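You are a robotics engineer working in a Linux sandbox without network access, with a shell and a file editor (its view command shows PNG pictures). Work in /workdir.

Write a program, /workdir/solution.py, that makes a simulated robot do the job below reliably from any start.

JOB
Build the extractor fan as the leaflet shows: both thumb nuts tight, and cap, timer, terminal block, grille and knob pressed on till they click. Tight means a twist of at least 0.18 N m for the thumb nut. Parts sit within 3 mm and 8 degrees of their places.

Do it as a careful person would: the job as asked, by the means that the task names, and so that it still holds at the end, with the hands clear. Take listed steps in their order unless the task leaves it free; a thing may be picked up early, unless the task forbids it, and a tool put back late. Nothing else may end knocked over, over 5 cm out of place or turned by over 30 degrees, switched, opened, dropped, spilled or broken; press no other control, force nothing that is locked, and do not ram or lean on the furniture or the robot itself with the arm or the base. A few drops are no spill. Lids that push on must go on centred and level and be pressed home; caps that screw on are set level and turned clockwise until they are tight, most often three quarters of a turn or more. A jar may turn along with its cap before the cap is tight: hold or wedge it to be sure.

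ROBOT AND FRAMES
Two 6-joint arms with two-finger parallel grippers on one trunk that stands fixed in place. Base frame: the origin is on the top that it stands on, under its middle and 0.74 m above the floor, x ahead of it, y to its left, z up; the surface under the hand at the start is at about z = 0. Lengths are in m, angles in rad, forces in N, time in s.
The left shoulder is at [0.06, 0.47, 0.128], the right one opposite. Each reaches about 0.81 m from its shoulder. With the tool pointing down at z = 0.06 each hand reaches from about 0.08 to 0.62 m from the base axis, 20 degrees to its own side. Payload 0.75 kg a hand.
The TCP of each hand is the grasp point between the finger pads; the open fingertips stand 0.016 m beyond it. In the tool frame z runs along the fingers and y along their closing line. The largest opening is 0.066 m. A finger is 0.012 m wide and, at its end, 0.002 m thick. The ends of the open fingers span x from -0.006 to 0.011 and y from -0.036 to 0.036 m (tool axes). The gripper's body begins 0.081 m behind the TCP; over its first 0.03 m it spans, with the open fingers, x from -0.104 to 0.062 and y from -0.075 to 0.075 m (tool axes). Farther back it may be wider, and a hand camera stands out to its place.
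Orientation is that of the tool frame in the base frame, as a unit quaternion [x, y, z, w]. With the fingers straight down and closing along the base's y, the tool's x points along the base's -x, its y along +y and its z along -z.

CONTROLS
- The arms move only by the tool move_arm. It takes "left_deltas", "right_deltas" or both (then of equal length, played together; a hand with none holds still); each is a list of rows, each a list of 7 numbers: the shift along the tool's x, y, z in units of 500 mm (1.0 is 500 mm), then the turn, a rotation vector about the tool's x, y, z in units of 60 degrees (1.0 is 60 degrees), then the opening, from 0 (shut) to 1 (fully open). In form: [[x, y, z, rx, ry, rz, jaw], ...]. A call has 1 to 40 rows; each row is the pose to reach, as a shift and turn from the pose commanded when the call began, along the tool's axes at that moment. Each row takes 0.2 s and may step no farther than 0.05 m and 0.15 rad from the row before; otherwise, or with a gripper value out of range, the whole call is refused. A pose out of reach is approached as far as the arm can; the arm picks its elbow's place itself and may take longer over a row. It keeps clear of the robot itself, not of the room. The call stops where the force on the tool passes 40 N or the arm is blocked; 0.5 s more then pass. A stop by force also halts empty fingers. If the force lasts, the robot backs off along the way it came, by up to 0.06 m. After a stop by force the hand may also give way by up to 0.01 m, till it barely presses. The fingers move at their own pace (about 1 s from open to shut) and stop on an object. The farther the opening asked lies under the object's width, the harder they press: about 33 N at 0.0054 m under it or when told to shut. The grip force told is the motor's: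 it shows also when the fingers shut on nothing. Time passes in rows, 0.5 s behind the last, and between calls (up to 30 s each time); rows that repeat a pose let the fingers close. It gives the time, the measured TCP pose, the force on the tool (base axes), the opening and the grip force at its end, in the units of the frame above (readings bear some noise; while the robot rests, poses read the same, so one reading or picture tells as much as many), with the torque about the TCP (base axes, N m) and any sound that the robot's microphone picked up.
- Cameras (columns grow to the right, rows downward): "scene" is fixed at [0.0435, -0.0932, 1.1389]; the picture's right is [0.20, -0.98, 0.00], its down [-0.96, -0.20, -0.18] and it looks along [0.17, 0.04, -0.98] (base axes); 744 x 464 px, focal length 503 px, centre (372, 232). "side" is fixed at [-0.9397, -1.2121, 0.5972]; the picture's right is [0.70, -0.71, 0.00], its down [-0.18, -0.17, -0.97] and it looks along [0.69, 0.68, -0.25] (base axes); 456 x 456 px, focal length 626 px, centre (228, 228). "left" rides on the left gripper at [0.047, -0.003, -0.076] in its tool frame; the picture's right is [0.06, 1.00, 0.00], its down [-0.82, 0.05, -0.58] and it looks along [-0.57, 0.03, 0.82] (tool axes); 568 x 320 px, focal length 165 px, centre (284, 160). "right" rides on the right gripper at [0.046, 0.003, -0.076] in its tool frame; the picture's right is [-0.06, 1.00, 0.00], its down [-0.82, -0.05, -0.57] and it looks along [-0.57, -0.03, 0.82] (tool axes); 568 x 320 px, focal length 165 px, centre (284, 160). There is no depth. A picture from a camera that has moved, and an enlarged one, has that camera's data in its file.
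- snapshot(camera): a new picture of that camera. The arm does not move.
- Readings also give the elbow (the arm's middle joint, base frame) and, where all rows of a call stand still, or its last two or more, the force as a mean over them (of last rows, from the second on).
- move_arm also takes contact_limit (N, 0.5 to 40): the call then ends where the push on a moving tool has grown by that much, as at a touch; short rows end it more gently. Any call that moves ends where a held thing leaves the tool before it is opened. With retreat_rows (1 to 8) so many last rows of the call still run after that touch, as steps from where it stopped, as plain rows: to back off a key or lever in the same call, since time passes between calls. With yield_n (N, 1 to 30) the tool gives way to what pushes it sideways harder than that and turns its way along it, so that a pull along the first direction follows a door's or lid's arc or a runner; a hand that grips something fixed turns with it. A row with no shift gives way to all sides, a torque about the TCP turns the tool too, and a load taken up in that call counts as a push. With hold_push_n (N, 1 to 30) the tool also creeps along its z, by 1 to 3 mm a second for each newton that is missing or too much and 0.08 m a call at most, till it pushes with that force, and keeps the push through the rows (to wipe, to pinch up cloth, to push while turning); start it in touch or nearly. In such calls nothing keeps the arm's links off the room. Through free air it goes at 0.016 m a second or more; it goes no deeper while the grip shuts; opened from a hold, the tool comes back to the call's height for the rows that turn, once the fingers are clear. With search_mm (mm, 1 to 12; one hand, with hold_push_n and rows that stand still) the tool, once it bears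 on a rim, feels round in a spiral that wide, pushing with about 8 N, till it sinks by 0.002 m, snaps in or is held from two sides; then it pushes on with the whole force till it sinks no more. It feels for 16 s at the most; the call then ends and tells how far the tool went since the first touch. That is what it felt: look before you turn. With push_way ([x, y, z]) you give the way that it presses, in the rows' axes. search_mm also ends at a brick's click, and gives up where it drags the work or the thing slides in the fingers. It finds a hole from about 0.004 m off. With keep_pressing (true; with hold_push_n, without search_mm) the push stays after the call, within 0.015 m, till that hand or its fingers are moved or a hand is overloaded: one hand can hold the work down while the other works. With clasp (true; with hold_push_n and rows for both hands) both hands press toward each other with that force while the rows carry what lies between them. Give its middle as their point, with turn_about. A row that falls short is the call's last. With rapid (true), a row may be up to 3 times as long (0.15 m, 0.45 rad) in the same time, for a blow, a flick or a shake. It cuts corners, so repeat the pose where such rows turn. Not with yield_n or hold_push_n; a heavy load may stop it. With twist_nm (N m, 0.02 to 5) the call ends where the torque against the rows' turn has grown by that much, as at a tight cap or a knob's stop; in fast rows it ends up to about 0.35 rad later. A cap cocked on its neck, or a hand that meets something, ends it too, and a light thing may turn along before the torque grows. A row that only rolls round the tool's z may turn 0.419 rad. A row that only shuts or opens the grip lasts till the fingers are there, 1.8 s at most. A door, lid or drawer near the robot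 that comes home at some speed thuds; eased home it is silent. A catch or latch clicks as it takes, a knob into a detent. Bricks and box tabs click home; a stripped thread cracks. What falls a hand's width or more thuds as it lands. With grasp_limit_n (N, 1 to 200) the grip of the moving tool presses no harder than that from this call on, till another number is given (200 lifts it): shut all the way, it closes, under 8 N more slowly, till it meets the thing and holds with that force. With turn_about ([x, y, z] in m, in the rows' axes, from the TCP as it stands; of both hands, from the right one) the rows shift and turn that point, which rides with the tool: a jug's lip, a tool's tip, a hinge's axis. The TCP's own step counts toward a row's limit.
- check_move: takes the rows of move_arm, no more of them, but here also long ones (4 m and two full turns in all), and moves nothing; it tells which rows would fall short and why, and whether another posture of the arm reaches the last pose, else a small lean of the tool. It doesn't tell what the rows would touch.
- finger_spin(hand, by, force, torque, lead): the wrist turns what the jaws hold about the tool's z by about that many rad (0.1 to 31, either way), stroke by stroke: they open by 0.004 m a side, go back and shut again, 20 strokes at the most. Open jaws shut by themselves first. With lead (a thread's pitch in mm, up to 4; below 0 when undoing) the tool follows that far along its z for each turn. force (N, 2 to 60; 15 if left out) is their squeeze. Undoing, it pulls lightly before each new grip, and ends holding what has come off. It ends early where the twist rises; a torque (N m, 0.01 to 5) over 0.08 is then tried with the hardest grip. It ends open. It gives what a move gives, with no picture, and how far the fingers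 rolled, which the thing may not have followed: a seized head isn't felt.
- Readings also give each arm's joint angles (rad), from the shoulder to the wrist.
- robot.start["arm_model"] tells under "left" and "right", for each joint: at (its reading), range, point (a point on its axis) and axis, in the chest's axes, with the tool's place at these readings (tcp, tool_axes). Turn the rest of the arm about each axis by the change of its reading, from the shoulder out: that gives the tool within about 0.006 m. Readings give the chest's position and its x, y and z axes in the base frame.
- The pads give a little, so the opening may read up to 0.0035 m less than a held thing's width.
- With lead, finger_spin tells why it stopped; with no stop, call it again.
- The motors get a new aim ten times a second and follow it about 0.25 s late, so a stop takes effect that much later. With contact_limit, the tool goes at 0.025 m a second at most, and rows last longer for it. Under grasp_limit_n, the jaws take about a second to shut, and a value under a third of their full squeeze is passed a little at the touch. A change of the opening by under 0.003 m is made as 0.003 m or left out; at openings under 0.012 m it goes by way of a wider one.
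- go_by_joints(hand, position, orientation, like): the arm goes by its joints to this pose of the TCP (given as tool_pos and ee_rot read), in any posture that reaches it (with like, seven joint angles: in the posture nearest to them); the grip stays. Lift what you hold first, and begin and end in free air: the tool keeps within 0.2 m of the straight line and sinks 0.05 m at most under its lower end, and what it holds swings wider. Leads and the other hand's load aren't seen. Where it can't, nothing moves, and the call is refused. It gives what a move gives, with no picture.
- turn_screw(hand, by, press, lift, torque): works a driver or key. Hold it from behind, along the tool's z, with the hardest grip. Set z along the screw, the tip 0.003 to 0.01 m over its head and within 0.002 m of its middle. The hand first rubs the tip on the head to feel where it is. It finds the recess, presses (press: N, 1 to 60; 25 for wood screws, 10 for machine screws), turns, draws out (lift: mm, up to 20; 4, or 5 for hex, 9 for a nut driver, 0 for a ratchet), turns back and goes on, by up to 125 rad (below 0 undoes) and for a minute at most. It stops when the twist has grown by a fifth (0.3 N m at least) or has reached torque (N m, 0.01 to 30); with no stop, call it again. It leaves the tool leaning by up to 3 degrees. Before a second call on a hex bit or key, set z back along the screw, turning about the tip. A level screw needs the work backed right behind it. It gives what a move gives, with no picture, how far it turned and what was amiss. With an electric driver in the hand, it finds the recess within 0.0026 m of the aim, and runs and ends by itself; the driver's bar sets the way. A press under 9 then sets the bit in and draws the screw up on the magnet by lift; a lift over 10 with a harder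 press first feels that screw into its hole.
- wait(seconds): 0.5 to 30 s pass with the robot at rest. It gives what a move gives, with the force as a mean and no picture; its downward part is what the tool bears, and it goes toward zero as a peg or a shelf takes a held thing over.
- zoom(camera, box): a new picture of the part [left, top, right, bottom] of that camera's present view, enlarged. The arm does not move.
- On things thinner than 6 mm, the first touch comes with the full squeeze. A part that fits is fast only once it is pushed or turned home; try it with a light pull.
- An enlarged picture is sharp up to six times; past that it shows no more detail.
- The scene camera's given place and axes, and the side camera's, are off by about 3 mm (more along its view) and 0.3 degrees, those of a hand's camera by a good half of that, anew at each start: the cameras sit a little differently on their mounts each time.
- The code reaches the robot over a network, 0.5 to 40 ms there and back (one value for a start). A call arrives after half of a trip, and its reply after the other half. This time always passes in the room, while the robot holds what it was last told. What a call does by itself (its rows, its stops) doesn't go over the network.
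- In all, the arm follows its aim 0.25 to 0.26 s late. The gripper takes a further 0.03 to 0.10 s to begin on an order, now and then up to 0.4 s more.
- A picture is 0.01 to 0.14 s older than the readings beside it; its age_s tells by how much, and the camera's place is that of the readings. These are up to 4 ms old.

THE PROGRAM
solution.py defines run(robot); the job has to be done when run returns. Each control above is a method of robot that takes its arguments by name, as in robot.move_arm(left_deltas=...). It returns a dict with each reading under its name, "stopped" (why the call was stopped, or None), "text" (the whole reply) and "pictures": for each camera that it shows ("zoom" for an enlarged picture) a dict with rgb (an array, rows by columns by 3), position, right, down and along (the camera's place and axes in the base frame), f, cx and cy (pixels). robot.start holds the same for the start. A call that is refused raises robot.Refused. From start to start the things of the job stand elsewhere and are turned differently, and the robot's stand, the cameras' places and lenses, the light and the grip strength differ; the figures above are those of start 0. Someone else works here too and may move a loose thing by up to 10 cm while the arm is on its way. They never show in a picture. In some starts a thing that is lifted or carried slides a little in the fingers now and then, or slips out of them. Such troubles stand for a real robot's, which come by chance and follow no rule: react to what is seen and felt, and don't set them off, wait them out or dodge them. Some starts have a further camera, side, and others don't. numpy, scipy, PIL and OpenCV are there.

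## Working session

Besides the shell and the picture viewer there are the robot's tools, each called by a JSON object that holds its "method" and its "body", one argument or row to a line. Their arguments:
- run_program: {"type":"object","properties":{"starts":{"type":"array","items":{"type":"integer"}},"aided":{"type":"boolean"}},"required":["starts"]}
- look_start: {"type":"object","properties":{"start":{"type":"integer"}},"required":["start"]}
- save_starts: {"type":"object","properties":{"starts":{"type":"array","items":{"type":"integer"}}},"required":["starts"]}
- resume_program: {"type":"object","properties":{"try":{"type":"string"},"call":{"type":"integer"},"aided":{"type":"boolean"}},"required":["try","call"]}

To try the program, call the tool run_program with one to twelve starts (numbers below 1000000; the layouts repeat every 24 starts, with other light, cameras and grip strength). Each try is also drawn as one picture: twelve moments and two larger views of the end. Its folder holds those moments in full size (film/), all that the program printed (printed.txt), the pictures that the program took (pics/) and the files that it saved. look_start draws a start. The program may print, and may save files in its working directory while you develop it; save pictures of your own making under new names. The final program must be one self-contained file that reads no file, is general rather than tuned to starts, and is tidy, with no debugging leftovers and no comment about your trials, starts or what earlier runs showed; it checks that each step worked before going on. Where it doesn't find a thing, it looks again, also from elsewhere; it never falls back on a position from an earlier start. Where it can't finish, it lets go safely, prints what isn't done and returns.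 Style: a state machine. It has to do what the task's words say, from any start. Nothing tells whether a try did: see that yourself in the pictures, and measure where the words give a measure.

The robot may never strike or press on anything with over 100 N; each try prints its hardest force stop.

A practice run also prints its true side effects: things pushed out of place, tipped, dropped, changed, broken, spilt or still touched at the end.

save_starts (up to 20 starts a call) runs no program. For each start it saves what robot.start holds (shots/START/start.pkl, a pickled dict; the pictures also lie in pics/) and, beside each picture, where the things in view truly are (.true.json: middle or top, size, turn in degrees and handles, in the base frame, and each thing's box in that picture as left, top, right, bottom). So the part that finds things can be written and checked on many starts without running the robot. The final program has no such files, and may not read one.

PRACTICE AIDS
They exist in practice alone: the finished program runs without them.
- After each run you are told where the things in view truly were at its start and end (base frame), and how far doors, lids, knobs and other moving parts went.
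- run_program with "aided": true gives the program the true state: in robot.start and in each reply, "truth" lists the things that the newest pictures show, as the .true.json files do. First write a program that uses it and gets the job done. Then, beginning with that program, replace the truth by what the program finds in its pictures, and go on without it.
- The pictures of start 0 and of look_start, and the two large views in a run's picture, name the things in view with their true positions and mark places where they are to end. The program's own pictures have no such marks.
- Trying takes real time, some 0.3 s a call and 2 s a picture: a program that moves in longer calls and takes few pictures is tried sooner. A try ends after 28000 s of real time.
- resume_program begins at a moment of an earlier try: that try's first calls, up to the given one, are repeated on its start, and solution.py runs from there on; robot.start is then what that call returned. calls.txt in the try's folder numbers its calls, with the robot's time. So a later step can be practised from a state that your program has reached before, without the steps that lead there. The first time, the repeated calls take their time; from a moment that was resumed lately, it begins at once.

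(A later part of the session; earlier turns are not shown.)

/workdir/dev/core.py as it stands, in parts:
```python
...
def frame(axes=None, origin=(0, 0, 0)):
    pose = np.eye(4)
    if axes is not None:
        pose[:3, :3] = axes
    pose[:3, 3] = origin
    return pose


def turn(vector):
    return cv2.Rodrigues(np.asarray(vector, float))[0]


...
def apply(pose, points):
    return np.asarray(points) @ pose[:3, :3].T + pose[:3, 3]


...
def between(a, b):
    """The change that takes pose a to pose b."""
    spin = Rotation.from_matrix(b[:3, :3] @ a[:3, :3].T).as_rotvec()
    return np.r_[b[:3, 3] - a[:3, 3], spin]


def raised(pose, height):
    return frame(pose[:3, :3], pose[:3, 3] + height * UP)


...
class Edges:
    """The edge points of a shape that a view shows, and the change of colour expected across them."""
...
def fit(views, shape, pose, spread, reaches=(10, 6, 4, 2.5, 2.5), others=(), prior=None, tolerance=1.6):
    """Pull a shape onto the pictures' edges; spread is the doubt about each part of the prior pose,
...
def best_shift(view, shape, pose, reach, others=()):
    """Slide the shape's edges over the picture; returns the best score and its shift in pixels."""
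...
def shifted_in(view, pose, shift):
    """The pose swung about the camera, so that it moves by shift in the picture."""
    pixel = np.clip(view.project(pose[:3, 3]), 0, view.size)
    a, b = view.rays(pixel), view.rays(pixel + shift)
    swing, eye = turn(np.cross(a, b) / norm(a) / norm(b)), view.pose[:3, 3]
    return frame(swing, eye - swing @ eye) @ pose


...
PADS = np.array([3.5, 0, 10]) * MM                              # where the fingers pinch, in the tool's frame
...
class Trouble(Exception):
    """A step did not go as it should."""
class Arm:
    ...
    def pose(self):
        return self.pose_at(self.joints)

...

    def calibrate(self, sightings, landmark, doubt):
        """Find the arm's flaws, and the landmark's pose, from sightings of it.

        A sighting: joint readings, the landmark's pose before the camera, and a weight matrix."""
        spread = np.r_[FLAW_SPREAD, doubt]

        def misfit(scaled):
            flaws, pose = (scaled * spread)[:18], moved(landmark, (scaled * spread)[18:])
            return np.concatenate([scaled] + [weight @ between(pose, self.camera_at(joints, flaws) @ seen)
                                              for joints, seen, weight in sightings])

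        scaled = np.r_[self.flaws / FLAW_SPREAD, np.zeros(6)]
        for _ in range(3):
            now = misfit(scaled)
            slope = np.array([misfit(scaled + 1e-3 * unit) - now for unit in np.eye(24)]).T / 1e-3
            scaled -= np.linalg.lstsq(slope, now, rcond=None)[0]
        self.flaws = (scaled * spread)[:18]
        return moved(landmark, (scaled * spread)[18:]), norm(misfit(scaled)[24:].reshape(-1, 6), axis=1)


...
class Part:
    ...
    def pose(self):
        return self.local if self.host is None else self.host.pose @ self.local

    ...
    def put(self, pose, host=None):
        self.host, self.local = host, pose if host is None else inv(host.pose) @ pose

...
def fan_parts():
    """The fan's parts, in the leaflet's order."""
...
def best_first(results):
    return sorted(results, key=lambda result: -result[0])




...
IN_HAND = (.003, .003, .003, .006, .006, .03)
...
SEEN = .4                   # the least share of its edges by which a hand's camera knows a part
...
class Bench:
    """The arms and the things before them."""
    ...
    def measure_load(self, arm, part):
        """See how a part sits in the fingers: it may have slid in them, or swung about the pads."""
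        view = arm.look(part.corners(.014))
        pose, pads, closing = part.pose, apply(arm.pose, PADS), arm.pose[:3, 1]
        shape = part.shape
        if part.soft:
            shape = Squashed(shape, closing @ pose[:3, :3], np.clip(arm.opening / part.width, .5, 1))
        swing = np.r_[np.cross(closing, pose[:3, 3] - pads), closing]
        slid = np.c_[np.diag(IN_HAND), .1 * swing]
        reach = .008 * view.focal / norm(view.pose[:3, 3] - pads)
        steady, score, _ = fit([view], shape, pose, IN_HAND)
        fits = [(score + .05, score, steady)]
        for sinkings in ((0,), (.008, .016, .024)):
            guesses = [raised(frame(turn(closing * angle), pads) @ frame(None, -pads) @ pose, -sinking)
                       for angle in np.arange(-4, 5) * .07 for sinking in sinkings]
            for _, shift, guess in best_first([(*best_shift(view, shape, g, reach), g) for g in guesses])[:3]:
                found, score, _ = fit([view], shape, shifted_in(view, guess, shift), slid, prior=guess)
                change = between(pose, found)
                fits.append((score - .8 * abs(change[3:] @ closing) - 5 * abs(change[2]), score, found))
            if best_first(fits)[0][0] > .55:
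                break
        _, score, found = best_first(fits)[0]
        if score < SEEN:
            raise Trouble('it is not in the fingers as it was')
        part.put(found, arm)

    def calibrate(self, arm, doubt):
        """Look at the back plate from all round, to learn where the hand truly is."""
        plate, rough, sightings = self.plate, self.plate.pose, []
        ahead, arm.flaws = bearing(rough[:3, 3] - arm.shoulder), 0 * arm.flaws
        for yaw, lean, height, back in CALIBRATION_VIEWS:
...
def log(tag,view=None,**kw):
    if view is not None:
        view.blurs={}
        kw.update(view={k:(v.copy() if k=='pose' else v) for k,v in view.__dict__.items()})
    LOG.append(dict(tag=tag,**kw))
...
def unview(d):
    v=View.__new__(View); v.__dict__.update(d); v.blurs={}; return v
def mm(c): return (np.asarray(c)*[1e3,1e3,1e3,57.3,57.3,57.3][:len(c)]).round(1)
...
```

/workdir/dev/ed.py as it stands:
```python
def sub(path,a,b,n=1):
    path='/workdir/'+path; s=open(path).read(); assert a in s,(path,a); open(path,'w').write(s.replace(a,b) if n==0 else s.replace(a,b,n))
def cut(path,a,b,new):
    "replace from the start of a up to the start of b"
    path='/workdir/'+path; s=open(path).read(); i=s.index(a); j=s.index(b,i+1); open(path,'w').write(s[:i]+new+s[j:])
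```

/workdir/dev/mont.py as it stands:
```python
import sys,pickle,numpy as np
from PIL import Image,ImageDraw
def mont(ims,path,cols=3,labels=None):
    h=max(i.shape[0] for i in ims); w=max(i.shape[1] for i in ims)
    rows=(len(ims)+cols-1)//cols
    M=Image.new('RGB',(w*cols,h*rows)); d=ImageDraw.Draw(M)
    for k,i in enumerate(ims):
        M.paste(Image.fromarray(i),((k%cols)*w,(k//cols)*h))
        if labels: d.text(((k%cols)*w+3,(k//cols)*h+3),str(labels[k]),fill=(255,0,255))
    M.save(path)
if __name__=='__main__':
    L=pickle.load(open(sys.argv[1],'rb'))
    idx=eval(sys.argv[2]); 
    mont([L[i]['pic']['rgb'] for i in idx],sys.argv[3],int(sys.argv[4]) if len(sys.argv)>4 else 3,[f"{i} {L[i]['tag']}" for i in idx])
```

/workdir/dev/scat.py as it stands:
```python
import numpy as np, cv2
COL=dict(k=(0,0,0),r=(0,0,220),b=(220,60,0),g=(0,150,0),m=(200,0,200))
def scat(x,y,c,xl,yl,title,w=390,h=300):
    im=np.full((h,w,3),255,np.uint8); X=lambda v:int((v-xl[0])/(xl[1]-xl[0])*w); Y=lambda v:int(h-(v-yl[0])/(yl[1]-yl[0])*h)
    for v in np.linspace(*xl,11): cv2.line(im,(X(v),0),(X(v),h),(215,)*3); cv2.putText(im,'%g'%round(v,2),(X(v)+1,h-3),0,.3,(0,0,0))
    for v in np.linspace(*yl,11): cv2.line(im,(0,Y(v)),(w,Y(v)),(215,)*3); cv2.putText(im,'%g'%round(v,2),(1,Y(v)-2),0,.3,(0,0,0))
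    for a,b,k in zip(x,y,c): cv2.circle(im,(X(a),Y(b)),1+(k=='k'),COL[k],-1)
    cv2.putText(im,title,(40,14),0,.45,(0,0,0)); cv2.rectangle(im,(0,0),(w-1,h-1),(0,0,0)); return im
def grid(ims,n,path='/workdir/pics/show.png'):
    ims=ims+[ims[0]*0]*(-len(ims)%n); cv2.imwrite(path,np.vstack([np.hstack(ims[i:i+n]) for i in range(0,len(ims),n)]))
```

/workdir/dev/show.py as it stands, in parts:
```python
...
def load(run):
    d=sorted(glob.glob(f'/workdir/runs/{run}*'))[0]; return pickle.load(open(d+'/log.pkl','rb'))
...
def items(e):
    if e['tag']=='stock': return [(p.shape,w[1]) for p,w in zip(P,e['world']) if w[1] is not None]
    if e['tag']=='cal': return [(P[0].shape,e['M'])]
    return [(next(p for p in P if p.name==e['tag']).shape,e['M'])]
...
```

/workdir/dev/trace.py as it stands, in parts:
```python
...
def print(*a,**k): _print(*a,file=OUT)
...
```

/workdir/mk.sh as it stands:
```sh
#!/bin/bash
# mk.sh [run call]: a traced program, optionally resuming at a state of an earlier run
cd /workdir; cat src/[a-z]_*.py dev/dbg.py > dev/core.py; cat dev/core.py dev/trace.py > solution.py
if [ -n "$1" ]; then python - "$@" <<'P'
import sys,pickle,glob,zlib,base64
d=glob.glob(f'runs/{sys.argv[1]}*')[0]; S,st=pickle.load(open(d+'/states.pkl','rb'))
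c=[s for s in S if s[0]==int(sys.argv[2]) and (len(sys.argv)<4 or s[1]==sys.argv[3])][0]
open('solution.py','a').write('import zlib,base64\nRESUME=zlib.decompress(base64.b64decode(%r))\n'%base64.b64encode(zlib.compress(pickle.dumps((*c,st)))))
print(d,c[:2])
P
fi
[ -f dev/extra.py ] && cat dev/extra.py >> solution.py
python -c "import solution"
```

View /workdir/pics/show.png

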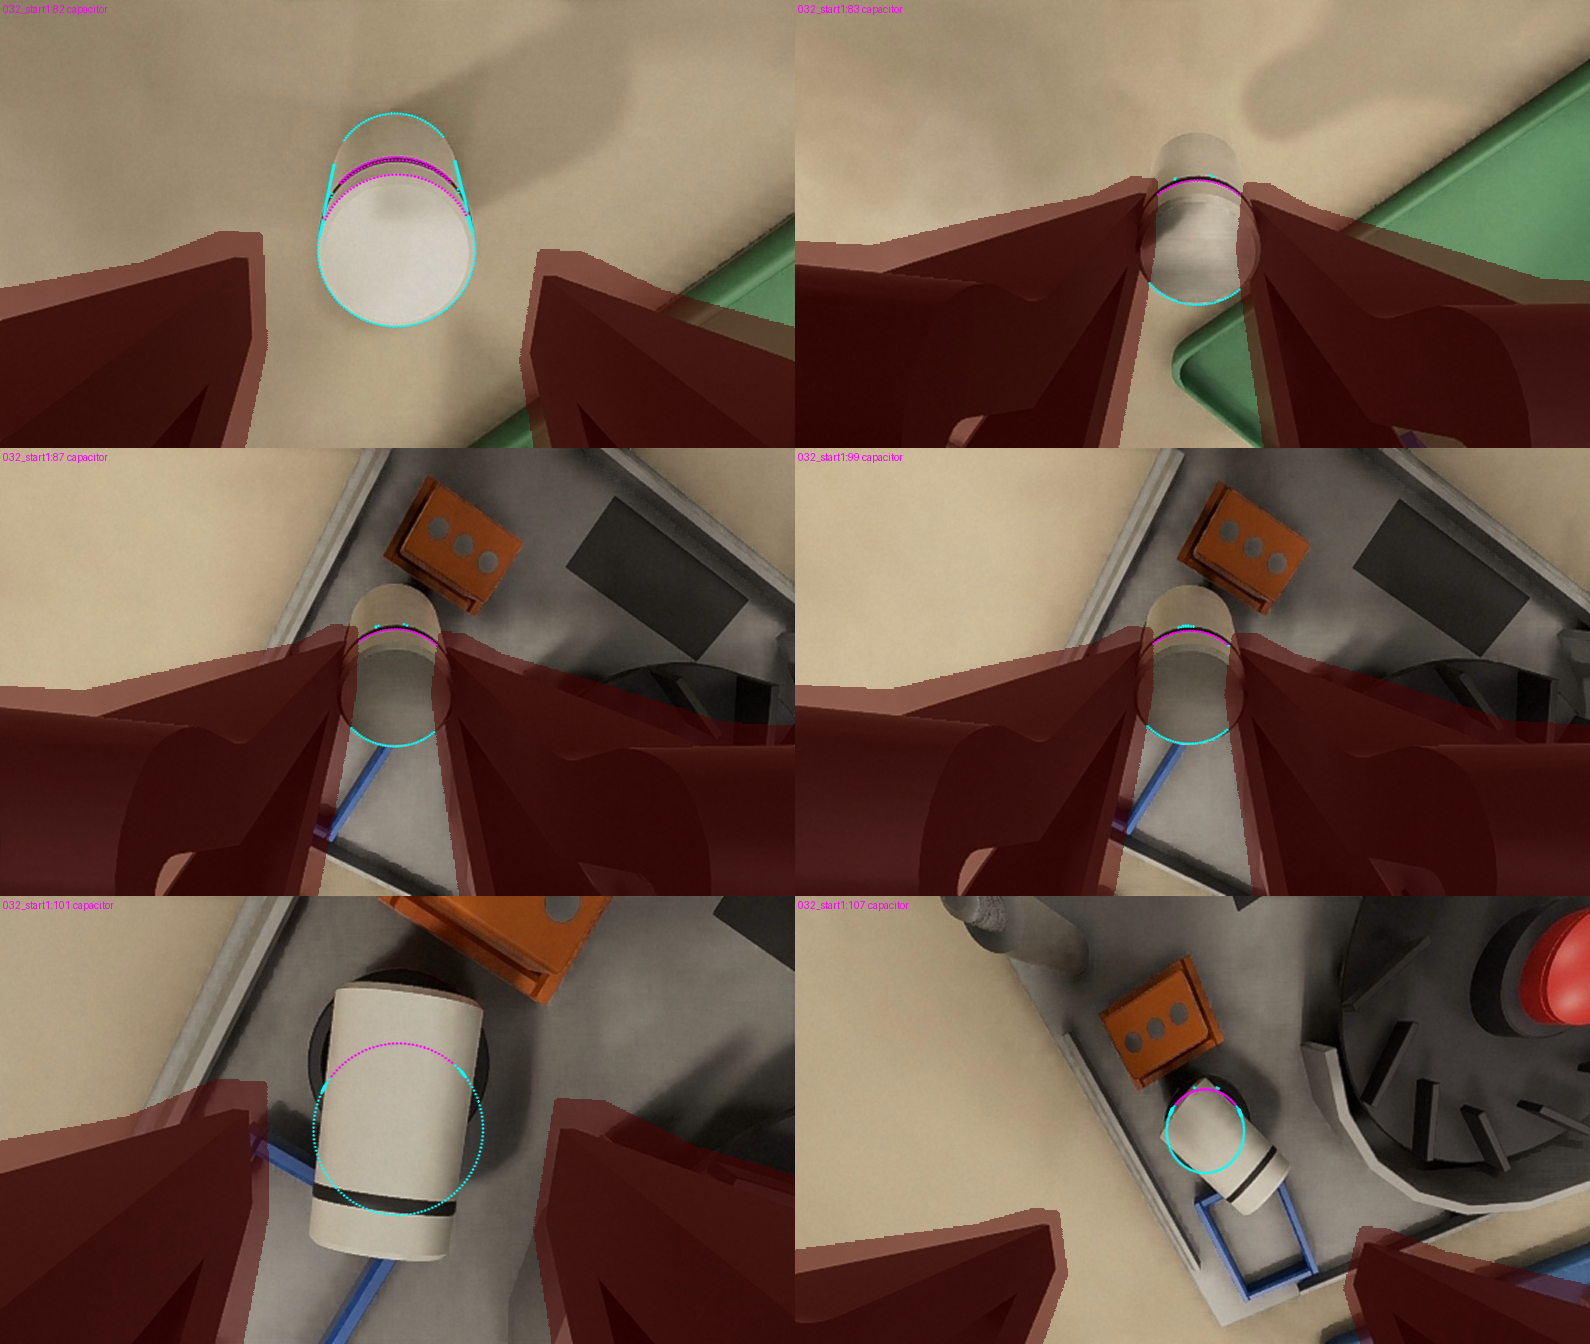

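```bash
cd /workdir && tail -32 runs/032_start1/trace.txt | cut -c1-200; cat dev/t27.py; cat dev/show.py
```

```text
[420] recover capacitor t=689
[420] survey capacitor t=689
    stock 133 []
[423] inspect capacitor t=697
    rec 134 capacitor 1 [('0.46', 'c0.97', [0.1, 0.0, 1.0])] [ 0.4 -7.   7.9]
[426] plan capacitor t=703
[426] pick capacitor t=703
    see 135 capacitor 0.18 0.38 [0. 0. 0. 0. 0. 0.]
capacitor: the capacitor is not where it was
[428] recover capacitor t=709
[428] survey capacitor t=709
    stock 136 []
[431] inspect capacitor t=717
    rec 137 capacitor 1 [('0.37', 'c0.94', [0.0, 0.0, 1.0])] [ -8.8  -2.4 -10. ]
capacitor: it is not where it was seen
[433] recover capacitor t=722
[433] survey capacitor t=722
    stock 138 []
[435] inspect capacitor t=727
    rec 139 capacitor 1 [('0.21', 'c0.10', [-0.0, 1.0, -0.0]), ('0.15', 'c0.14', [-0.0, -0.0, 1.0])] [  2.6  -2.8 -10.5]
    rec 140 capacitor 2 [('0.24', 'c0.72', [0.0, 1.0, -0.0]), ('0.20', 'c0.83', [0.0, 0.0, 1.0])] [ -8.4 -21.  -11.3]
capacitor: it is not where it was seen
[440] recover capacitor t=741
[440] survey capacitor t=741
    stock 141 []
[443] inspect capacitor t=752
    rec 142 capacitor 1 [('0.51', 'c0.19', [-0.0, 0.0, 1.0])] [10.7  6.7 11.4]
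[446] plan capacitor t=759
capacitor: there is no way to take it
[446] give_up capacitor t=759
[446] finish capacitor t=759
Not done: capacitor, timer, hood, thumb nut, thumb nut, filter pad, knob, grille
import glob,re,collections,sys,numpy as np
sys.path[:0]=['/workdir/dev']
from scat import scat,grid
P=collections.defaultdict(list); N=collections.defaultdict(list)
ENTRY={'motor':7.1,'impeller':27,'cap':8.5,'terminal':8.1,'capacitor':10.2,'timer':8.1,'hood':15,'thumb':12,'filter':8.5,'knob':9,'grille':7}
for f in sorted(sum((glob.glob(f'runs/{a}*/trace.txt') for a in sys.argv[1:]),[])):
    part=None; prev=''
    for l in open(f):
        if l[0]=='[':
            w=l.split(); part=w[2] if w[1]=='mount' else None
            if part: N[part].append(0)
        elif part and l.startswith('    push') and prev.startswith('    settle'):
            b=re.findall(r'\[([^\]]*)\]',l); x,y,z=map(float,b[1].split()); P[part].append((x,y,z<ENTRY[part]-1.2,z)); N[part][-1]+=1
        prev=l
for k in N: print(k,N[k],'z in',[p[3] for p in P[k] if p[2]][:9],'z out',[p[3] for p in P[k] if not p[2]][:9])
grid([scat([p[0] for p in v],[p[1] for p in v],['k' if p[2] else 'r' for p in v],(-2.5,2.5),(-2.5,2.5),k,300,300) for k,v in P.items()],6)
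# show.py run idx... : overlay pictures of log entries -> pics/show.png
import sys,glob,pickle
sys.path[:0]=['/workdir','/workdir/dev']
from solution import *
from mont import mont
def load(run):
    d=sorted(glob.glob(f'/workdir/runs/{run}*'))[0]; return pickle.load(open(d+'/log.pkl','rb'))
P=fan_parts()+trays()
def items(e):
    if e['tag']=='stock': return [(p.shape,w[1]) for p,w in zip(P,e['world']) if w[1] is not None]
    if e['tag']=='cal': return [(P[0].shape,e['M'])]
    return [(next(p for p in P if p.name==e['tag']).shape,e['M'])]
if __name__=='__main__':
    L=load(sys.argv[1]); ims=[];lab=[]
    raw='-r' in sys.argv; idx=[int(a) for a in sys.argv[2:] if a[0]!='-']
    for i in idx:
        e=L[i]; v=unpack(e['view']); sc=1.4 if len(idx)*(1+raw)>1 else 2
        if raw: ims.append(cv2.resize(v.rgb,None,fx=sc,fy=sc,interpolation=cv2.INTER_CUBIC)); lab.append(f"{i} {e['tag']}")
        ims.append(draw(v,items(e),sc)); lab.append(f"{i} {e['tag']}")
    mont(ims,'/workdir/pics/show.png',min(2,len(ims)),lab)
```

```bash
cd /workdir && cat > dev/t34.py <<'E'
import glob,re,collections,sys,numpy as np
P=collections.defaultdict(list); N=collections.defaultdict(list); SW=[]
for f in sorted(sum((glob.glob(f'runs/{a}*/trace.txt') for a in sys.argv[1:]),[])):
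    part=None; last=None; first=None; prev=''
    for l in open(f):
        if l[0]=='[':
            w=l.split()
            if part and last and w[1]=='check': P[part].append((first,last,snap,f[5:-10]))
            part=w[2] if w[1]=='mount' else None; last=None; snap=False
            if part: N[part].append(0)
        elif part and l.startswith('    push'):
            b=re.findall(r'\[([^\]]*)\]',l); last=tuple(map(float,b[1].split()))
            if prev.startswith('    settle'): first=last; N[part][-1]+=1
        elif 'snap' in l: snap=True
        if l.startswith('    load'):
            v=list(map(float,re.findall(r'\[([^\]]*)\]',l)[0].split()))
            if abs(v[4])>3.5 or np.linalg.norm(v[:3])>4: SW.append(f[5:-10]+l.rstrip())
        if not l.startswith('    !'): prev=l
for k,v in P.items():
    print(k,'probes',N[k]); print('   first',sorted(a[0][2] for a in v)); print('   last ',sorted(a[1][2] for a in v),'noclick',sum(not a[2] for a in v)); print('   aside',sorted(round(float(np.hypot(*a[1][:2])),1) for a in v)[-5:])
print('\n'.join(SW))
E
python dev/t34.py 031 032
```

```text
motor probes [1, 1, 2, 2, 1, 1, 1, 1, 1, 1, 1, 2, 1, 2, 1, 1, 1, 0, 1, 1, 1, 1, 1, 2]
   first [0.7, 0.8, 1.6, 2.0, 2.3, 2.5, 2.5, 2.7, 3.3, 3.7, 3.8, 4.1, 4.3, 4.3, 4.4, 4.5, 4.5, 4.6, 4.7, 4.7, 4.7, 4.8, 4.8]
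   last  [-1.7, -1.7, -1.6, -1.3, -0.3, -0.3, -0.2, -0.1, -0.1, -0.1, -0.0, -0.0, 0.0, 0.0, 0.0, 0.1, 0.3, 0.4, 0.4, 0.6, 1.5, 2.1, 3.8] noclick 23
   aside [1.2, 1.6, 1.8, 2.0, 2.3]
impeller probes [1, 1, 1, 1, 1, 1, 1, 2, 2, 1, 1, 1, 1, 1, 2, 1, 1, 1]
   first [19.8, 19.9, 20.6, 20.8, 21.3, 21.6, 21.9, 22.0, 22.3, 22.3, 22.4, 22.4, 22.5, 22.7, 22.8, 23.4, 24.1, 24.5]
   last  [-0.5, -0.4, -0.4, -0.3, -0.3, -0.3, -0.2, -0.2, -0.1, -0.1, -0.1, -0.1, -0.1, 0.1, 0.2, 0.3, 0.9, 1.6] noclick 18
   aside [0.6, 0.8, 0.9, 1.0, 1.1]
cap probes [1, 1, 1, 4, 2, 1, 1, 1, 1, 1, 1, 1, 1, 2, 1, 1, 2, 2]
   first [2.3, 2.3, 2.4, 2.4, 2.5, 2.6, 2.7, 2.8, 2.9, 3.1, 3.3, 3.5, 4.2, 4.4, 4.6, 4.7, 4.9, 5.3]
   last  [0.4, 0.6, 0.7, 0.7, 0.7, 0.7, 0.7, 0.8, 0.8, 0.9, 0.9, 1.0, 1.0, 1.0, 1.2, 1.3, 1.4, 1.5] noclick 0
   aside [0.4, 0.5, 0.6, 0.7, 0.7]
terminal probes [2, 1, 1, 4, 1, 1, 1, 2, 1, 1, 1, 2, 3, 3, 3, 1, 1, 1]
   first [2.2, 2.7, 3.0, 3.1, 3.1, 3.3, 3.4, 3.5, 3.6, 3.7, 3.7, 3.8, 3.9, 3.9, 4.0, 4.0, 4.1, 4.9]
   last  [-1.2, -1.1, -1.0, -1.0, -0.9, -0.9, -0.9, -0.9, -0.8, -0.8, -0.7, -0.6, -0.6, -0.6, -0.6, -0.5, -0.4, -0.3] noclick 0
   aside [0.4, 0.4, 0.4, 0.6, 0.7]
capacitor probes [1, 1, 1, 1, 1, 1, 1, 1, 7, 1, 1, 1, 1, 1, 2, 1, 1, 1]
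   first [3.9, 4.6, 4.8, 5.1, 5.5, 5.6, 5.8, 6.1, 6.3, 6.4, 6.9, 6.9, 7.0, 7.1, 7.3, 7.5, 7.8, 7.9]
   last  [-2.2, -1.8, -1.7, -1.7, -1.7, -1.5, -1.4, -1.4, -1.3, -1.2, -1.1, -0.6, -0.5, -0.4, -0.4, -0.2, -0.2, 5.8] noclick 18
   aside [0.6, 0.8, 0.8, 1.2, 5.5]
timer probes [3, 1, 7, 1, 1, 6, 1, 1, 1, 5, 2, 1, 1, 6, 1, 1, 1]
   first [5.2, 5.2, 5.2, 5.4, 5.5, 5.6, 5.6, 5.7, 5.7, 5.7, 5.7, 5.8, 5.8, 5.8, 5.8, 5.9, 5.9]
   last  [-1.4, -1.1, -1.1, -1.1, -1.1, -1.0, -1.0, -0.9, -0.9, -0.9, -0.8, -0.6, -0.6, -0.5, -0.5, -0.1, 0.1] noclick 0
   aside [0.6, 0.6, 0.8, 0.8, 1.3]
hood probes [1, 1, 2, 1, 1, 2, 1, 2, 1, 1, 2, 1, 1, 1, 1, 1, 1]
   first [6.5, 8.2, 8.4, 8.8, 9.0, 9.1, 9.3, 9.8, 9.8, 10.2, 10.4, 10.7, 11.0, 11.2, 11.7, 11.7, 12.2]
   last  [-0.6, -0.4, -0.4, -0.3, -0.3, -0.2, -0.1, -0.1, 0.1, 0.1, 0.3, 0.7, 0.9, 1.1, 2.2, 3.7, 3.8] noclick 17
   aside [1.3, 1.3, 1.5, 1.6, 1.6]
thumb probes [1, 1, 2, 1, 1, 1, 2, 3, 1, 1, 1, 1, 2, 2, 1, 1, 1, 1, 1, 1, 1, 1, 1, 1, 1, 1, 2, 1, 1, 1, 1, 1, 1, 7, 5]
   first [5.4, 5.5, 5.6, 5.6, 5.6, 5.7, 5.7, 5.8, 6.4, 6.5, 6.5, 6.6, 6.8, 7.0, 7.1, 7.3, 7.5, 7.5, 7.5, 7.7, 7.8, 7.8, 7.9, 8.0, 8.0, 8.2, 8.3, 8.5, 8.9, 8.9, 9.0, 9.0, 9.1, 9.5]
   last  [4.0, 4.3, 4.3, 4.3, 4.4, 4.4, 4.5, 4.5, 4.5, 4.8, 4.9, 4.9, 5.0, 5.0, 5.1, 5.1, 5.2, 5.2, 5.3, 5.4, 5.5, 5.5, 5.5, 5.5, 5.7, 5.7, 5.8, 5.9, 5.9, 5.9, 5.9, 6.3, 6.4, 6.9] noclick 34
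   aside [1.2, 1.2, 1.3, 1.3, 1.8]
filter probes [1, 1, 1, 1, 1, 1, 1, 1, 1, 1, 1, 1, 1, 1, 1, 1, 1, 1]
   first [1.2, 1.4, 2.6, 2.6, 3.1, 3.9, 4.3, 4.3, 4.6, 4.7, 4.8, 5.0, 5.1, 5.4, 5.6, 5.6, 5.9, 6.2]
   last  [1.2, 1.4, 2.6, 2.6, 3.1, 3.9, 4.3, 4.3, 4.6, 4.7, 4.8, 5.0, 5.1, 5.4, 5.6, 5.6, 5.9, 6.2] noclick 18
   aside [1.3, 1.4, 1.4, 1.4, 1.6]
knob probes [1, 2, 2, 1, 1, 1, 2, 1, 1, 1, 1, 3, 1, 1]
   first [3.9, 4.0, 4.1, 4.2, 4.3, 5.0, 6.2, 6.3, 6.4, 6.4, 6.4, 6.5, 6.7, 6.7]
   last  [-0.2, -0.1, -0.0, -0.0, -0.0, 0.1, 0.2, 0.2, 0.2, 0.4, 0.6, 0.6, 0.6, 1.7] noclick 0
   aside [0.4, 0.5, 0.8, 0.8, 0.9]
grille probes [3, 1, 1, 1, 1, 1, 1, 1, 1, 1, 1, 1, 1, 1]
   first [1.1, 1.2, 1.5, 1.6, 1.9, 2.1, 2.7, 2.9, 3.0, 3.1, 3.1, 3.4, 3.7, 4.7]
   last  [-0.6, -0.5, -0.5, -0.4, -0.4, -0.4, -0.3, -0.3, -0.3, -0.3, -0.1, 0.0, 0.1, 0.2] noclick 0
   aside [0.6, 0.7, 0.7, 0.7, 0.8]
031_start0    load 12 back plate 0.87 (0.87) [0.7 0.5 5.7 0.2 0.  0. ]
031_start11    load 187 filter pad 0.53 (0.52) [-0.1  1.4 25.   0.1 -6.1  1.9]
031_start14    load 26 motor 0.67 (0.77) [ 1.6  0.4 -4.8 -0.1 -0.2  0. ]
031_start15    load 47 cap 0.65 (0.81) [ 1.4 -0.1 -3.9 -0.  -0.   0. ]
031_start15    load 184 filter pad 0.91 (0.92) [ 0.6 -0.4  1.2 -0.1 -7.7 -1.2]
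031_start3    load 26 motor 0.69 (0.74) [ 2.3  0.5 -4.3 -0.2 -0.2  0. ]
031_start3    load 103 timer 0.76 (0.92) [ 1.8  0.2  4.2  0.  -0.2  0. ]
031_start5    load 175 filter pad 0.99 (0.99) [-3.   0.5  3.8  0.2 -0.  -0.2]
031_start8    load 35 motor 0.64 (0.73) [-2.8  0.2  3.7  0.1 -0.2 -0. ]
031_start8    load 42 motor 0.81 (0.81) [ 0.1 -0.5 -0.3 -0.3 -5.9 -0.8]
032_start1    load 83 capacitor 0.93 (0.94) [ -0.9   0.8  -1.6  -0.1 -12.7  -0.3]
032_start12    load 181 filter pad 0.90 (0.86) [-3.7 -1.6  1.  -0.1 -0.9  0.5]
032_start16    load 26 motor 0.58 (0.70) [ 1.7  0.7 -4.2 -0.2 -0.3 -0. ]
032_start16    load 65 cap 0.43 (0.80) [ 1.6 -0.  -4.8 -0.   0.   0. ]
032_start16    load 129 hood 0.80 (0.80) [-1.6 -0.5  4.1  0.6  0.3 -0.6]
032_start19    load 199 filter pad 0.79 (0.90) [ 1.  -0.2 -0.3 -0.2 -4.5 -2.3]
032_start27    load 200 filter pad 0.89 (0.84) [-0.8  0.5  2.4 -0.  -5.6 -0.2]
032_start32    load 183 filter pad 0.90 (0.78) [ 0.8 -0.   4.6  0.   0.1 -0.5]
032_start32    load 186 filter pad 0.82 (0.90) [ 0.8 -0.1  1.  -0.  -4.6 -0.2]
032_start4    load 26 motor 0.64 (0.76) [ 1.9  0.8 -4.4 -0.1 -0.1  0. ]
032_start4    load 47 cap 0.74 (0.77) [ 0.4  0.4 -0.6  0.   5.7 -0. ]
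032_start4    load 87 timer 0.85 (0.96) [-2.8 -0.8  5.2  0.1 -0.1 -0.1]
032_start4    load 105 hood 0.72 (0.72) [ 0.9  0.3  4.7 -0.6 -0.3  0.2]
032_start7    load 111 hood 0.78 (0.78) [-2.7  0.4  5.7  0.7  0.  -0.3]
032_start7    load 234 grille 0.57 (0.73) [-0.4  0.   6.2  0.  -0.  -0. ]
```

```bash
cd /workdir && cat > dev/t35.py <<'E'
import glob,re,collections,sys,numpy as np
want=sys.argv[1].split(',')
for f in sorted(sum((glob.glob(f'runs/{a}*/trace.txt') for a in sys.argv[2:]),[])):
    part=None; prev=''; out=''
    for l in open(f):
        if l[0]=='[':
            w=l.split()
            if part and out.count('|')>1: print(f[5:-10],part,out)
            part=w[2] if w[1]=='mount' and w[2] in want else None; out=''
        elif part and l.startswith('    push'):
            b=re.findall(r'\[([^\]]*)\]',l); x,y,z=map(float,b[1].split()); F=eval('['+b[2]+']')
            out+=(' | (%.1f,%.1f) '%(x,y) if prev.startswith('    settle') else ' ')+'%.1f/%.0f'%(z,F[2])
        if not l.startswith('    !'): prev=l
E
python dev/t35.py timer,terminal,cap,thumb,knob,motor,grille,hood 031 032
```

```text
031_start0 terminal  | (0.3,-0.8) 7.1/8 | (-0.2,-0.1) 4.0/4 0.7/11 0.6/12 0.6/15 -0.6/20
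031_start0 timer  | (0.0,-0.3) 6.2/8 | (0.5,-0.3) 6.4/6 | (0.5,-0.0) 5.7/9 -0.1/10
031_start0 grille  | (-0.6,-0.7) 4.9/3 | (-0.1,1.5) 4.9/3 | (-0.3,0.6) 3.1/4 1.3/10 1.2/13 1.0/20 0.9/22 0.1/27
031_start11 thumb  | (0.5,-1.6) 10.1/10 | (0.5,-0.3) 7.1/4 4.4/10
031_start11 knob  | (0.1,-2.0) 7.4/10 | (0.2,0.1) 4.0/4 1.7/12 1.7/12 0.6/18
031_start13 motor  | (0.3,-0.6) 5.9/12 | (-0.2,0.5) 2.0/1 0.6/7
031_start13 timer  | (0.1,-0.1) 6.5/6 | (2.4,-1.2) 8.4/12 | (0.2,-0.7) 6.1/5 | (0.6,-0.5) 7.1/4 | (0.1,-0.7) 6.7/5 | (0.4,-0.2) 5.9/6 | (-0.1,-0.3) 5.2/5 3.1/14 -1.4/12
031_start13 hood  | (0.1,-1.8) 14.4/2 | (-1.4,-1.0) 9.8/0 -0.3/6
031_start13 knob  | (-0.3,-1.1) 7.2/7 | (0.5,-0.8) 6.3/6 0.9/15 -0.1/14
031_start14 motor  | (-0.7,-0.6) 5.8/7 | (-0.2,-1.6) 4.8/4 0.4/11
031_start14 cap  | (1.7,-1.6) 8.7/6 | (-0.4,-0.9) 7.1/8 | (0.5,-0.8) 7.3/9 | (-0.5,0.3) 4.2/4 1.3/10
031_start14 terminal  | (-0.2,-1.5) 6.9/12 | (0.5,-0.5) 6.6/16 | (-0.3,0.3) 6.4/12 | (-0.3,0.4) 3.5/3 0.4/6 0.2/15 -0.6/16
031_start14 thumb  | (0.6,0.6) 10.3/5 | (-0.2,-0.0) 7.5/5 4.9/6
031_start14 thumb  | (1.2,0.4) 11.7/-2 | (1.2,-0.2) 11.2/0 | (-0.6,0.6) 8.0/3 5.9/11
031_start15 cap  | (0.8,-1.3) 7.9/8 | (-0.3,0.7) 2.6/6 2.4/11 1.5/13
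031_start3 timer  | (0.2,-0.9) 6.4/4 | (-0.1,-0.3) 6.1/7 | (0.1,-0.5) 6.1/7 | (-0.0,-0.2) 6.2/8 | (-0.2,-0.5) 6.8/6 | (-0.4,-0.4) 5.7/13 -0.5/12
031_start3 hood  | (-0.6,0.1) 14.3/-2 | (-0.2,-1.5) 11.0/1 0.1/4
031_start5 thumb  | (0.6,-0.3) 9.9/7 | (-0.6,-0.1) 7.8/3 5.2/11
031_start5 thumb  | (-0.3,-0.0) 10.3/3 | (0.2,0.3) 5.4/8 5.4/6
031_start8 terminal  | (0.6,-0.8) 7.0/9 | (-0.3,0.3) 3.6/5 0.5/9 0.4/12 0.3/16 -0.8/18
031_start8 hood  | (-0.8,-1.5) 12.9/1 | (0.0,-1.5) 8.2/2 0.1/5
031_start8 knob  | (1.7,0.6) 7.5/7 | (0.5,0.5) 5.0/3 1.5/10 1.4/14 0.6/18
032_start1 motor  | (-0.4,0.3) 5.1/1 | (0.2,0.3) 2.5/2 -0.0/6
032_start16 motor  | (-0.1,1.2) 5.6/8 | (0.6,-0.8) 4.7/5 -1.3/6
032_start16 timer  | (0.1,-1.3) 6.3/6 | (-0.1,-0.2) 6.1/7 | (0.3,-0.4) 5.9/9 | (0.1,-1.5) 6.3/7 | (0.3,-0.7) 5.8/9 3.0/15 -0.5/12
032_start17 terminal  | (-0.3,-1.4) 7.1/9 | (0.2,-0.2) 4.0/3 0.2/7 0.1/11 -0.0/14 -1.2/16
032_start17 timer  | (-0.1,0.1) 6.2/6 | (-0.2,-0.3) 5.7/6 1.4/11 0.1/9
032_start17 hood  | (-0.6,0.1) 14.4/-1 | (-1.2,-1.8) 8.8/1 3.7/2
032_start18 terminal  | (0.3,-0.7) 6.2/8 | (1.3,-1.6) 7.6/13 | (0.3,0.3) 3.8/4 0.6/11 0.5/13 -0.3/18
032_start19 cap  | (0.3,-0.4) 6.7/6 | (-0.4,0.9) 2.7/4 1.5/10 0.6/9
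032_start19 terminal  | (-0.0,-1.4) 6.9/12 | (1.1,0.4) 6.7/14 | (-0.6,0.0) 3.9/5 0.4/11 0.3/13 0.2/16 -0.8/20
032_start27 terminal  | (-0.1,-0.9) 6.6/11 | (1.0,-1.4) 6.7/12 | (-0.5,0.5) 3.9/3 0.3/9 0.2/13 -0.9/18
032_start27 timer  | (-0.4,-1.8) 7.8/14 | (-0.2,-0.2) 5.9/8 | (0.0,-0.8) 6.4/7 | (-0.1,-0.1) 6.1/8 | (-0.1,0.2) 6.5/5 | (0.0,-0.3) 5.7/9 3.2/16 -0.9/11
032_start27 thumb  | (0.5,-0.4) 10.7/8 | (-0.7,0.1) 6.4/3 5.3/8
032_start32 knob  | (-0.5,0.8) 7.1/6 | (0.1,-0.5) 7.2/6 | (-0.7,0.4) 6.7/4 1.4/13 1.4/16 0.4/16
032_start4 cap  | (0.8,-1.9) 7.3/5 | (-0.7,0.8) 2.9/3 1.7/8 0.7/9
032_start7 motor  | (0.4,-0.2) 5.8/6 | (0.4,-0.2) 4.1/2 0.0/6
032_start7 cap  | (0.3,-0.6) 6.4/5 | (0.4,0.0) 3.3/2 1.4/9 0.4/13
032_start7 thumb  | (0.2,-0.1) 12.0/8 | (0.5,-0.3) 12.0/8 | (0.4,0.1) 10.6/3 | (1.0,0.1) 11.5/8 | (-0.0,0.2) 11.4/2 | (0.1,-1.0) 12.6/2 | (0.7,-0.7) 11.7/9
032_start7 thumb  | (-0.2,0.0) 11.4/3 | (0.6,0.2) 10.3/3 | (0.0,0.1) 11.0/3 | (0.6,0.8) 10.2/1 | (0.0,1.3) 7.0/3 6.9/6
```

```bash
cd /workdir && cat > /tmp/e6.py <<'E'
import sys; sys.path[:0]=['/workdir/dev']
from ed import *
cut('src/f_bench.py',"        steady, score, _ = fit([view], shape, pose, IN_HAND)","    def calibrate",'''        steady, score, _ = fit([view], shape, pose, IN_HAND)
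        fits = [(score, .05, steady)]
        for sinkings in ((0,), (.008, .016, .024)):
            guesses = [raised(frame(turn(closing * angle), pads) @ frame(None, -pads) @ pose, -sinking)
                       for angle in np.arange(-4, 5) * .07 for sinking in sinkings]
            for _, shift, guess in best_first([(*best_shift(view, shape, g, reach), g) for g in guesses])[:3]:
                found, score, _ = fit([view], shape, shifted_in(view, guess, shift), slid, prior=guess)
                change = between(pose, found)
                fits.append((score, -.8 * abs(change[3:] @ closing) - 5 * abs(change[2]), found))
            if max(score + odds for score, odds, _ in fits) > .55:
                break
        # A pose that hides many of the part's edges explains less of the picture.
        shown = np.array([len(Edges(view, shape, found)) + 1 for *_, found in fits])
        _, score, found = best_first([(odds + (score - SEEN) * share, score, found)
                                      for (score, odds, found), share in zip(fits, shown / shown.max())])[0]
        if score < SEEN:
            raise Trouble('it is not in the fingers as it was')
        part.put(found, arm)

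''')
E
python /tmp/e6.py; ./mk.sh; cat > dev/t36.py <<'E'
# rerun measure_load on logged views
import sys; sys.path[:0]=['/workdir/dev']
import core, pickle, glob, cv2, re, numpy as np
from core import *
def unpack(d):
    v=unview(dict(d)); v.rgb=cv2.imdecode(d['rgb'],1); v.clear=cv2.imdecode(d['clear'],0); return v
class A: pass
for d in sorted(sum((glob.glob(f'runs/{a}*') for a in sys.argv[1:]),[])):
    L=pickle.load(open(d+'/log.pkl','rb')); P=fan_parts(); n=0
    for i,e in enumerate(L):
        if 'load' not in e or e['tag'] in('back plate','hood'): continue
        p=P[e['i']]; a=A(); a.pose=e['load']; a.opening=.052; v=unpack(e['view']); a.look=lambda *x:v
        p.put(e['before'],a); n+=1
        try: Bench.measure_load(None,a,p)
        except Trouble: print(d[5:],i,p.name,'TROUBLE'); continue
        T=a.pose[:3,:3].T; pads=apply(a.pose,PADS)
        f=lambda M:mm(np.r_[T@(apply(M@inv(e['before']),pads)-pads),T@between(e['before'],M)[3:]])
        old,new=f(e['M']),f(p.pose)
        if np.abs(old-new)[:3].max()>1 or abs(old[4]-new[4])>1.5: print(d[5:],i,p.name,old[:5],new[:5],flush=True)
E
(python dev/t36.py 031 > /tmp/a.txt & python dev/t36.py 032 > /tmp/b.txt; wait); cat /tmp/a.txt /tmp/b.txt
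```

```text
031_start0 183 filter pad [-0.6 -0.2 -0.5  0.8 -0.1] [-4.4 -0.6  8.2  0.4 -4.4]
031_start0 184 filter pad [ 0.3  0.5 -1.3  0.5  0.4] [-0.8 -0.2  1.3  0.  -0.3]
031_start0 187 filter pad [ 0.1 -0.1  1.3  0.1 -0. ] [-0.4  1.2  2.6 -0.2 -0.1]
031_start11 177 filter pad [-0.7 -0.  -0.3 -1.4 -0. ] [ 0.4 -3.5 -1.8 -0.2  0.4]
031_start11 180 filter pad [-1.1  0.3 -0.6 -1.1 -0. ] [-1.5 -1.1  0.5 -0.   0. ]
031_start11 187 filter pad [-0.1  1.4 25.   0.1 -6.1] [ 6.8 -4.2  9.3 -0.1  8.8]
031_start13 32 motor [ 0.2 -0.4 -0.3 -0.1 -2.2] [-0.5 -0.4  0.1 -0.1  0.2]
031_start13 197 filter pad [-1.3  0.2  1.8  1.4 -0. ] [-0.9 -2.6  1.7  0.5 -0.3]
031_start13 198 filter pad [ 0.1 -0.1 -0.1  1.2  0.2] [-0.4 -2.5  2.1  0.2 -0.4]
031_start13 201 filter pad [ 0.   0.6  0.5  0.9 -0.1] [-0.3  3.1  1.6 -0.3 -0.9]
031_start14 27 motor [-2.   0.4  2.4  0.1  0.2] [-0.5  0.3  0.7  0.1  0. ]
031_start14 191 filter pad [ 0.4  2.1 -1.  -0.5 -0. ] [-0.1  1.1  0.1 -0.2  0. ]
031_start14 192 filter pad [ 0.9 -0.   0.9 -0.1 -0.1] [ 0.1 -0.3  2.4 -0.   0. ]
031_start14 195 filter pad [-0.2 -0.2  0.   0.  -0. ] [-1.   1.2  1.2  0.1  0. ]
031_start14 200 filter pad [ 0.9  0.6  0.2 -0.   0. ] [-0.5  0.5  2.4  0.   0. ]
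031_start14 204 filter pad [-0.4  0.6  0.4 -0.1 -0. ] [-0.1 -0.6  0.6  0.  -0. ]
031_start15 174 filter pad [ 1.1  0.4 -0.3 -0.3 -0. ] [ 0.7 -0.1  0.8 -0.2  0. ]
031_start15 175 filter pad [-1.2 -0.3 -0.6 -0.  -0. ] [-0.9 -3.6 -1.4 -0.   3.7]
031_start15 178 filter pad [ 0.3 -0.   0.2 -0.1 -0. ] [-0.3 -1.5  1.5  0.   0. ]
031_start15 183 filter pad [ 1.4 -2.3 -0.3  0.  -0.3] [ 1.   0.7 -0.6  0.1 -0. ]
031_start15 184 filter pad [ 0.6 -0.4  1.2 -0.1 -7.7] [-0.6  1.8  0.8 -0.  -0.1]
031_start15 187 filter pad [ 0.3  0.1 -0.1 -0.3  0. ] [-0.5 -0.9  1.6 -0.   0. ]
031_start3 81 capacitor [-0.9  0.   0.6  0.   0. ] [-1.4  0.  -0.3 -0.  -4.7]
031_start5 174 filter pad [ 1.2 -0.2  0.2  0.3 -0. ] [ 0.9 -1.4  1.  -0.   0. ]
031_start5 175 filter pad [-3.   0.5  3.8  0.2 -0. ] [-2.5 -2.8  2.8  0.1  0. ]
031_start5 178 filter pad [ 0.1  0.3 -0.1  0.1 -0. ] [-0.5 -1.6  1.1 -0.1  0. ]
031_start8 42 motor [ 0.1 -0.5 -0.3 -0.3 -5.9] [ 0.4 -0.4 -1.3 -0.1 -0.2]
031_start8 75 terminal block [-0.7 -0.5  0.8  0.1  0.4] [-1.1 -0.6  2.3  0.1 -0. ]
031_start8 191 filter pad [-0.2  0.6  1.   0.6  0. ] [-1.   0.4  3.7  0.3  0. ]
031_start8 192 filter pad [-1.1 -0.2 -1.2  1.5  0. ] [-1.8 -0.3  0.2  0.   0. ]
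031_start8 195 filter pad [ 0.2 -0.  -0.   1.5  0. ] [-0.7  0.5  1.6  0.   0. ]
031_start8 200 filter pad [ 0.8 -0.2  2.2 -0.   0. ] [ 0.5 -0.2  3.3  0.  -0. ]
031_start8 201 filter pad [ 0.5 -0.1 -0.1 -0.1  0. ] [ 0.4 -0.3  1.2  0.  -0.1]
032_start1 83 capacitor [ -0.9   0.8  -1.6  -0.1 -12.7] [-0.9  1.   0.6  0.2  0.2]
032_start1 91 capacitor [-0.8 -0.3  1.6  0.  -0.1] [-1.3 -0.4  0.4 -0.  -6.6]
032_start12 47 cap [ 0.6  0.1 -1.2 -0.   0.1] [ 1.5  0.1 -4.2 -0.   0.1]
032_start12 57 terminal block [-0.5 -0.2  1.7 -0.3  1.6] [-0.1 -0.2  0.4 -0.2  0. ]
032_start12 176 filter pad [ 0.6 -0.6  0.3  0.  -0.1] [ 0.  -2.8  0.3 -0.1  1.3]
032_start12 177 filter pad [ 0.2 -0.3 -0.3 -0.   0.2] [-1.6  1.4  2.4  0.   0. ]
032_start12 178 filter pad [ 0.4  0.2  0.3 -0.   0.2] [-0.6 -2.8  1.3 -0.1  0. ]
032_start12 181 filter pad [-3.7 -1.6  1.  -0.1 -0.9] [-3.3  1.4 -0.1  0.  -0.1]
032_start12 182 filter pad [-0.   0.1 -0.2 -0.   0.1] [-0.7 -0.6  1.2 -0.  -0.1]
032_start12 185 filter pad [ 0.  -0.4  0.1 -0.1  0.3] [-0.9  0.3  1.9  0.  -0.3]
032_start16 202 filter pad [ 0.6  0.6 -1.1  0.1  0.1] [-0.6 -1.   0.8 -0.1  0.2]
032_start16 203 filter pad [-0.4  0.5 -0.2  0.   0.2] [-2.3  0.1  2.6  0.   0.1]
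032_start16 204 filter pad [ 0.5 -0.5 -0.2  0.   0.2] [-0.4 -3.2  1.1 -0.2  0. ]
032_start16 207 filter pad [ 2.6  0.6  0.6 -0.   0.1] [-1.6  1.2  6.  -0.   0. ]
032_start16 208 filter pad TROUBLE
032_start16 211 filter pad [ 0.6  0.4 -0.9 -0.  -0. ] [-0.2  1.   0.5  0.   0.3]
032_start17 188 filter pad [ 0.6  0.1 -1.4 -0.1  0. ] [-2.7 -0.6 15.1  0.  -0.4]
032_start17 189 filter pad [ 0.1  0.   0.4 -0.   0.2] [-1.1  2.   2.5  0.   0. ]
032_start17 190 filter pad [ 0.3 -0.1 -0.1 -0.   0.2] [-1.1 -2.6  1.4 -0.1  0.1]
032_start17 193 filter pad [ 1.2  0.9  1.2 -0.   0.3] [ 0.5 -0.9  2.3 -0.1  0. ]
032_start17 194 filter pad TROUBLE
032_start17 197 filter pad [ 1.1  0.1 -1.4 -0.1 -0. ] [ 0.3 -0.2  0.1  0.   0.1]
032_start19 193 filter pad [ 0.2 -1.1 -0.3  0.1 -0. ] [-2.6 -1.6 16.7  0.1 -0.4]
032_start19 194 filter pad [ 0.   0.3 -0.   0.   0.2] [-1.   0.   2.2 -0.  -0.2]
032_start19 195 filter pad [ 0.1 -0.3 -0.   0.   0.2] [-0.5 -3.   1.7 -0.1 -3.8]
032_start19 198 filter pad [ 2.9  0.5  0.4 -0.   0.1] [-0.2  1.3  4.6 -0.  -0. ]
032_start19 199 filter pad [ 1.  -0.2 -0.3 -0.2 -4.5] [-1.2 -1.3  2.4 -0.   0.1]
032_start27 83 capacitor [ 0.4 -0.3 -0.2 -0.   0. ] [ 1.4 -0.2  3.8  0.  12.1]
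032_start27 191 filter pad TROUBLE
032_start27 192 filter pad [-0.1  0.4  0.4 -0.   0.3] [ 0.1 -3.3  0.4 -0.1 -2.7]
032_start27 193 filter pad [ 0.3 -0.3 -0.4  0.   0.1] [-0.9 -3.4  1.4 -0.  -0.8]
032_start27 196 filter pad [-1.1 -0.1 -0.2  0.   0.2] [-2.1 -1.7  1.6 -0.  -0. ]
032_start27 200 filter pad [-0.8  0.5  2.4 -0.  -5.6] [ 0.7  0.6 -0.5 -0.   0.3]
032_start32 177 filter pad [-1.8  1.1  0.3  0.  -1.1] [-2.2 -1.3  0.4 -0.1  0.1]
032_start32 178 filter pad [-0.1  0.7  0.3  0.   0.3] [-1.  -0.5  2.3  0.  -0.2]
032_start32 179 filter pad [ 0.2 -0.5 -0.2  0.   0.2] [-1.4  1.5  2.2  0.1  0.1]
032_start32 182 filter pad [1.8 0.7 1.6 0.  0.2] [ 1.3  3.2  2.7  0.1 -2.4]
032_start32 183 filter pad [ 0.8 -0.   4.6  0.   0.1] [ 3.3 -6.1 -0.8  0.3 -6.4]
032_start32 186 filter pad [ 0.8 -0.1  1.  -0.  -4.6] [-0.7  1.1  1.9 -0.   0. ]
032_start4 86 timer [-0.6 -0.7 -0.3  0.3 -0. ] [-1.4 -1.3  1.   0.1 -7.5]
032_start4 178 filter pad [ 2.2  1.2 -0.2  0.   0.2] [-1.4  0.8  5.   0.   0. ]
032_start4 179 filter pad [ 0.2 -0.4 -0.1  0.   0.2] [-0.9  2.3  1.4  0.1  0.1]
032_start4 180 filter pad TROUBLE
032_start4 183 filter pad [-0.7  0.5 -0.1  0.   0.2] [-1.7 -1.   1.7 -0.1 -0. ]
032_start4 184 filter pad TROUBLE
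032_start4 187 filter pad [ 0.1 -0.1  0.1  0.  -0.1] [ 0.2  1.6  0.3 -0.  -0. ]
032_start7 208 filter pad [ 0.7 -0.2 -0.2  0.   0. ] [-0.4 -2.3  1.  -0.1  0.2]
032_start7 209 filter pad [ 0.4  0.2 -0.1 -0.   0.2] [-0.9 -0.9  2.7  0.  -0.2]
032_start7 210 filter pad [ 0.2  0.2 -0.1 -0.   0.2] [-0.6 -2.8  0.7 -0.2  0.1]
032_start7 213 filter pad [ 3.3 -0.8  0.6  0.  -0.1] [ 0.1 -0.6  5.2 -0.   0.1]
032_start7 214 filter pad [ 0.7 -0.3 -0.6  0.   0.1] [-0.1 -2.7  0.5 -0.   0.1]
032_start7 217 filter pad [ 0.2 -0.1  0.3  0.   0.2] [-0.   1.5  1.  -0.   0. ]
```

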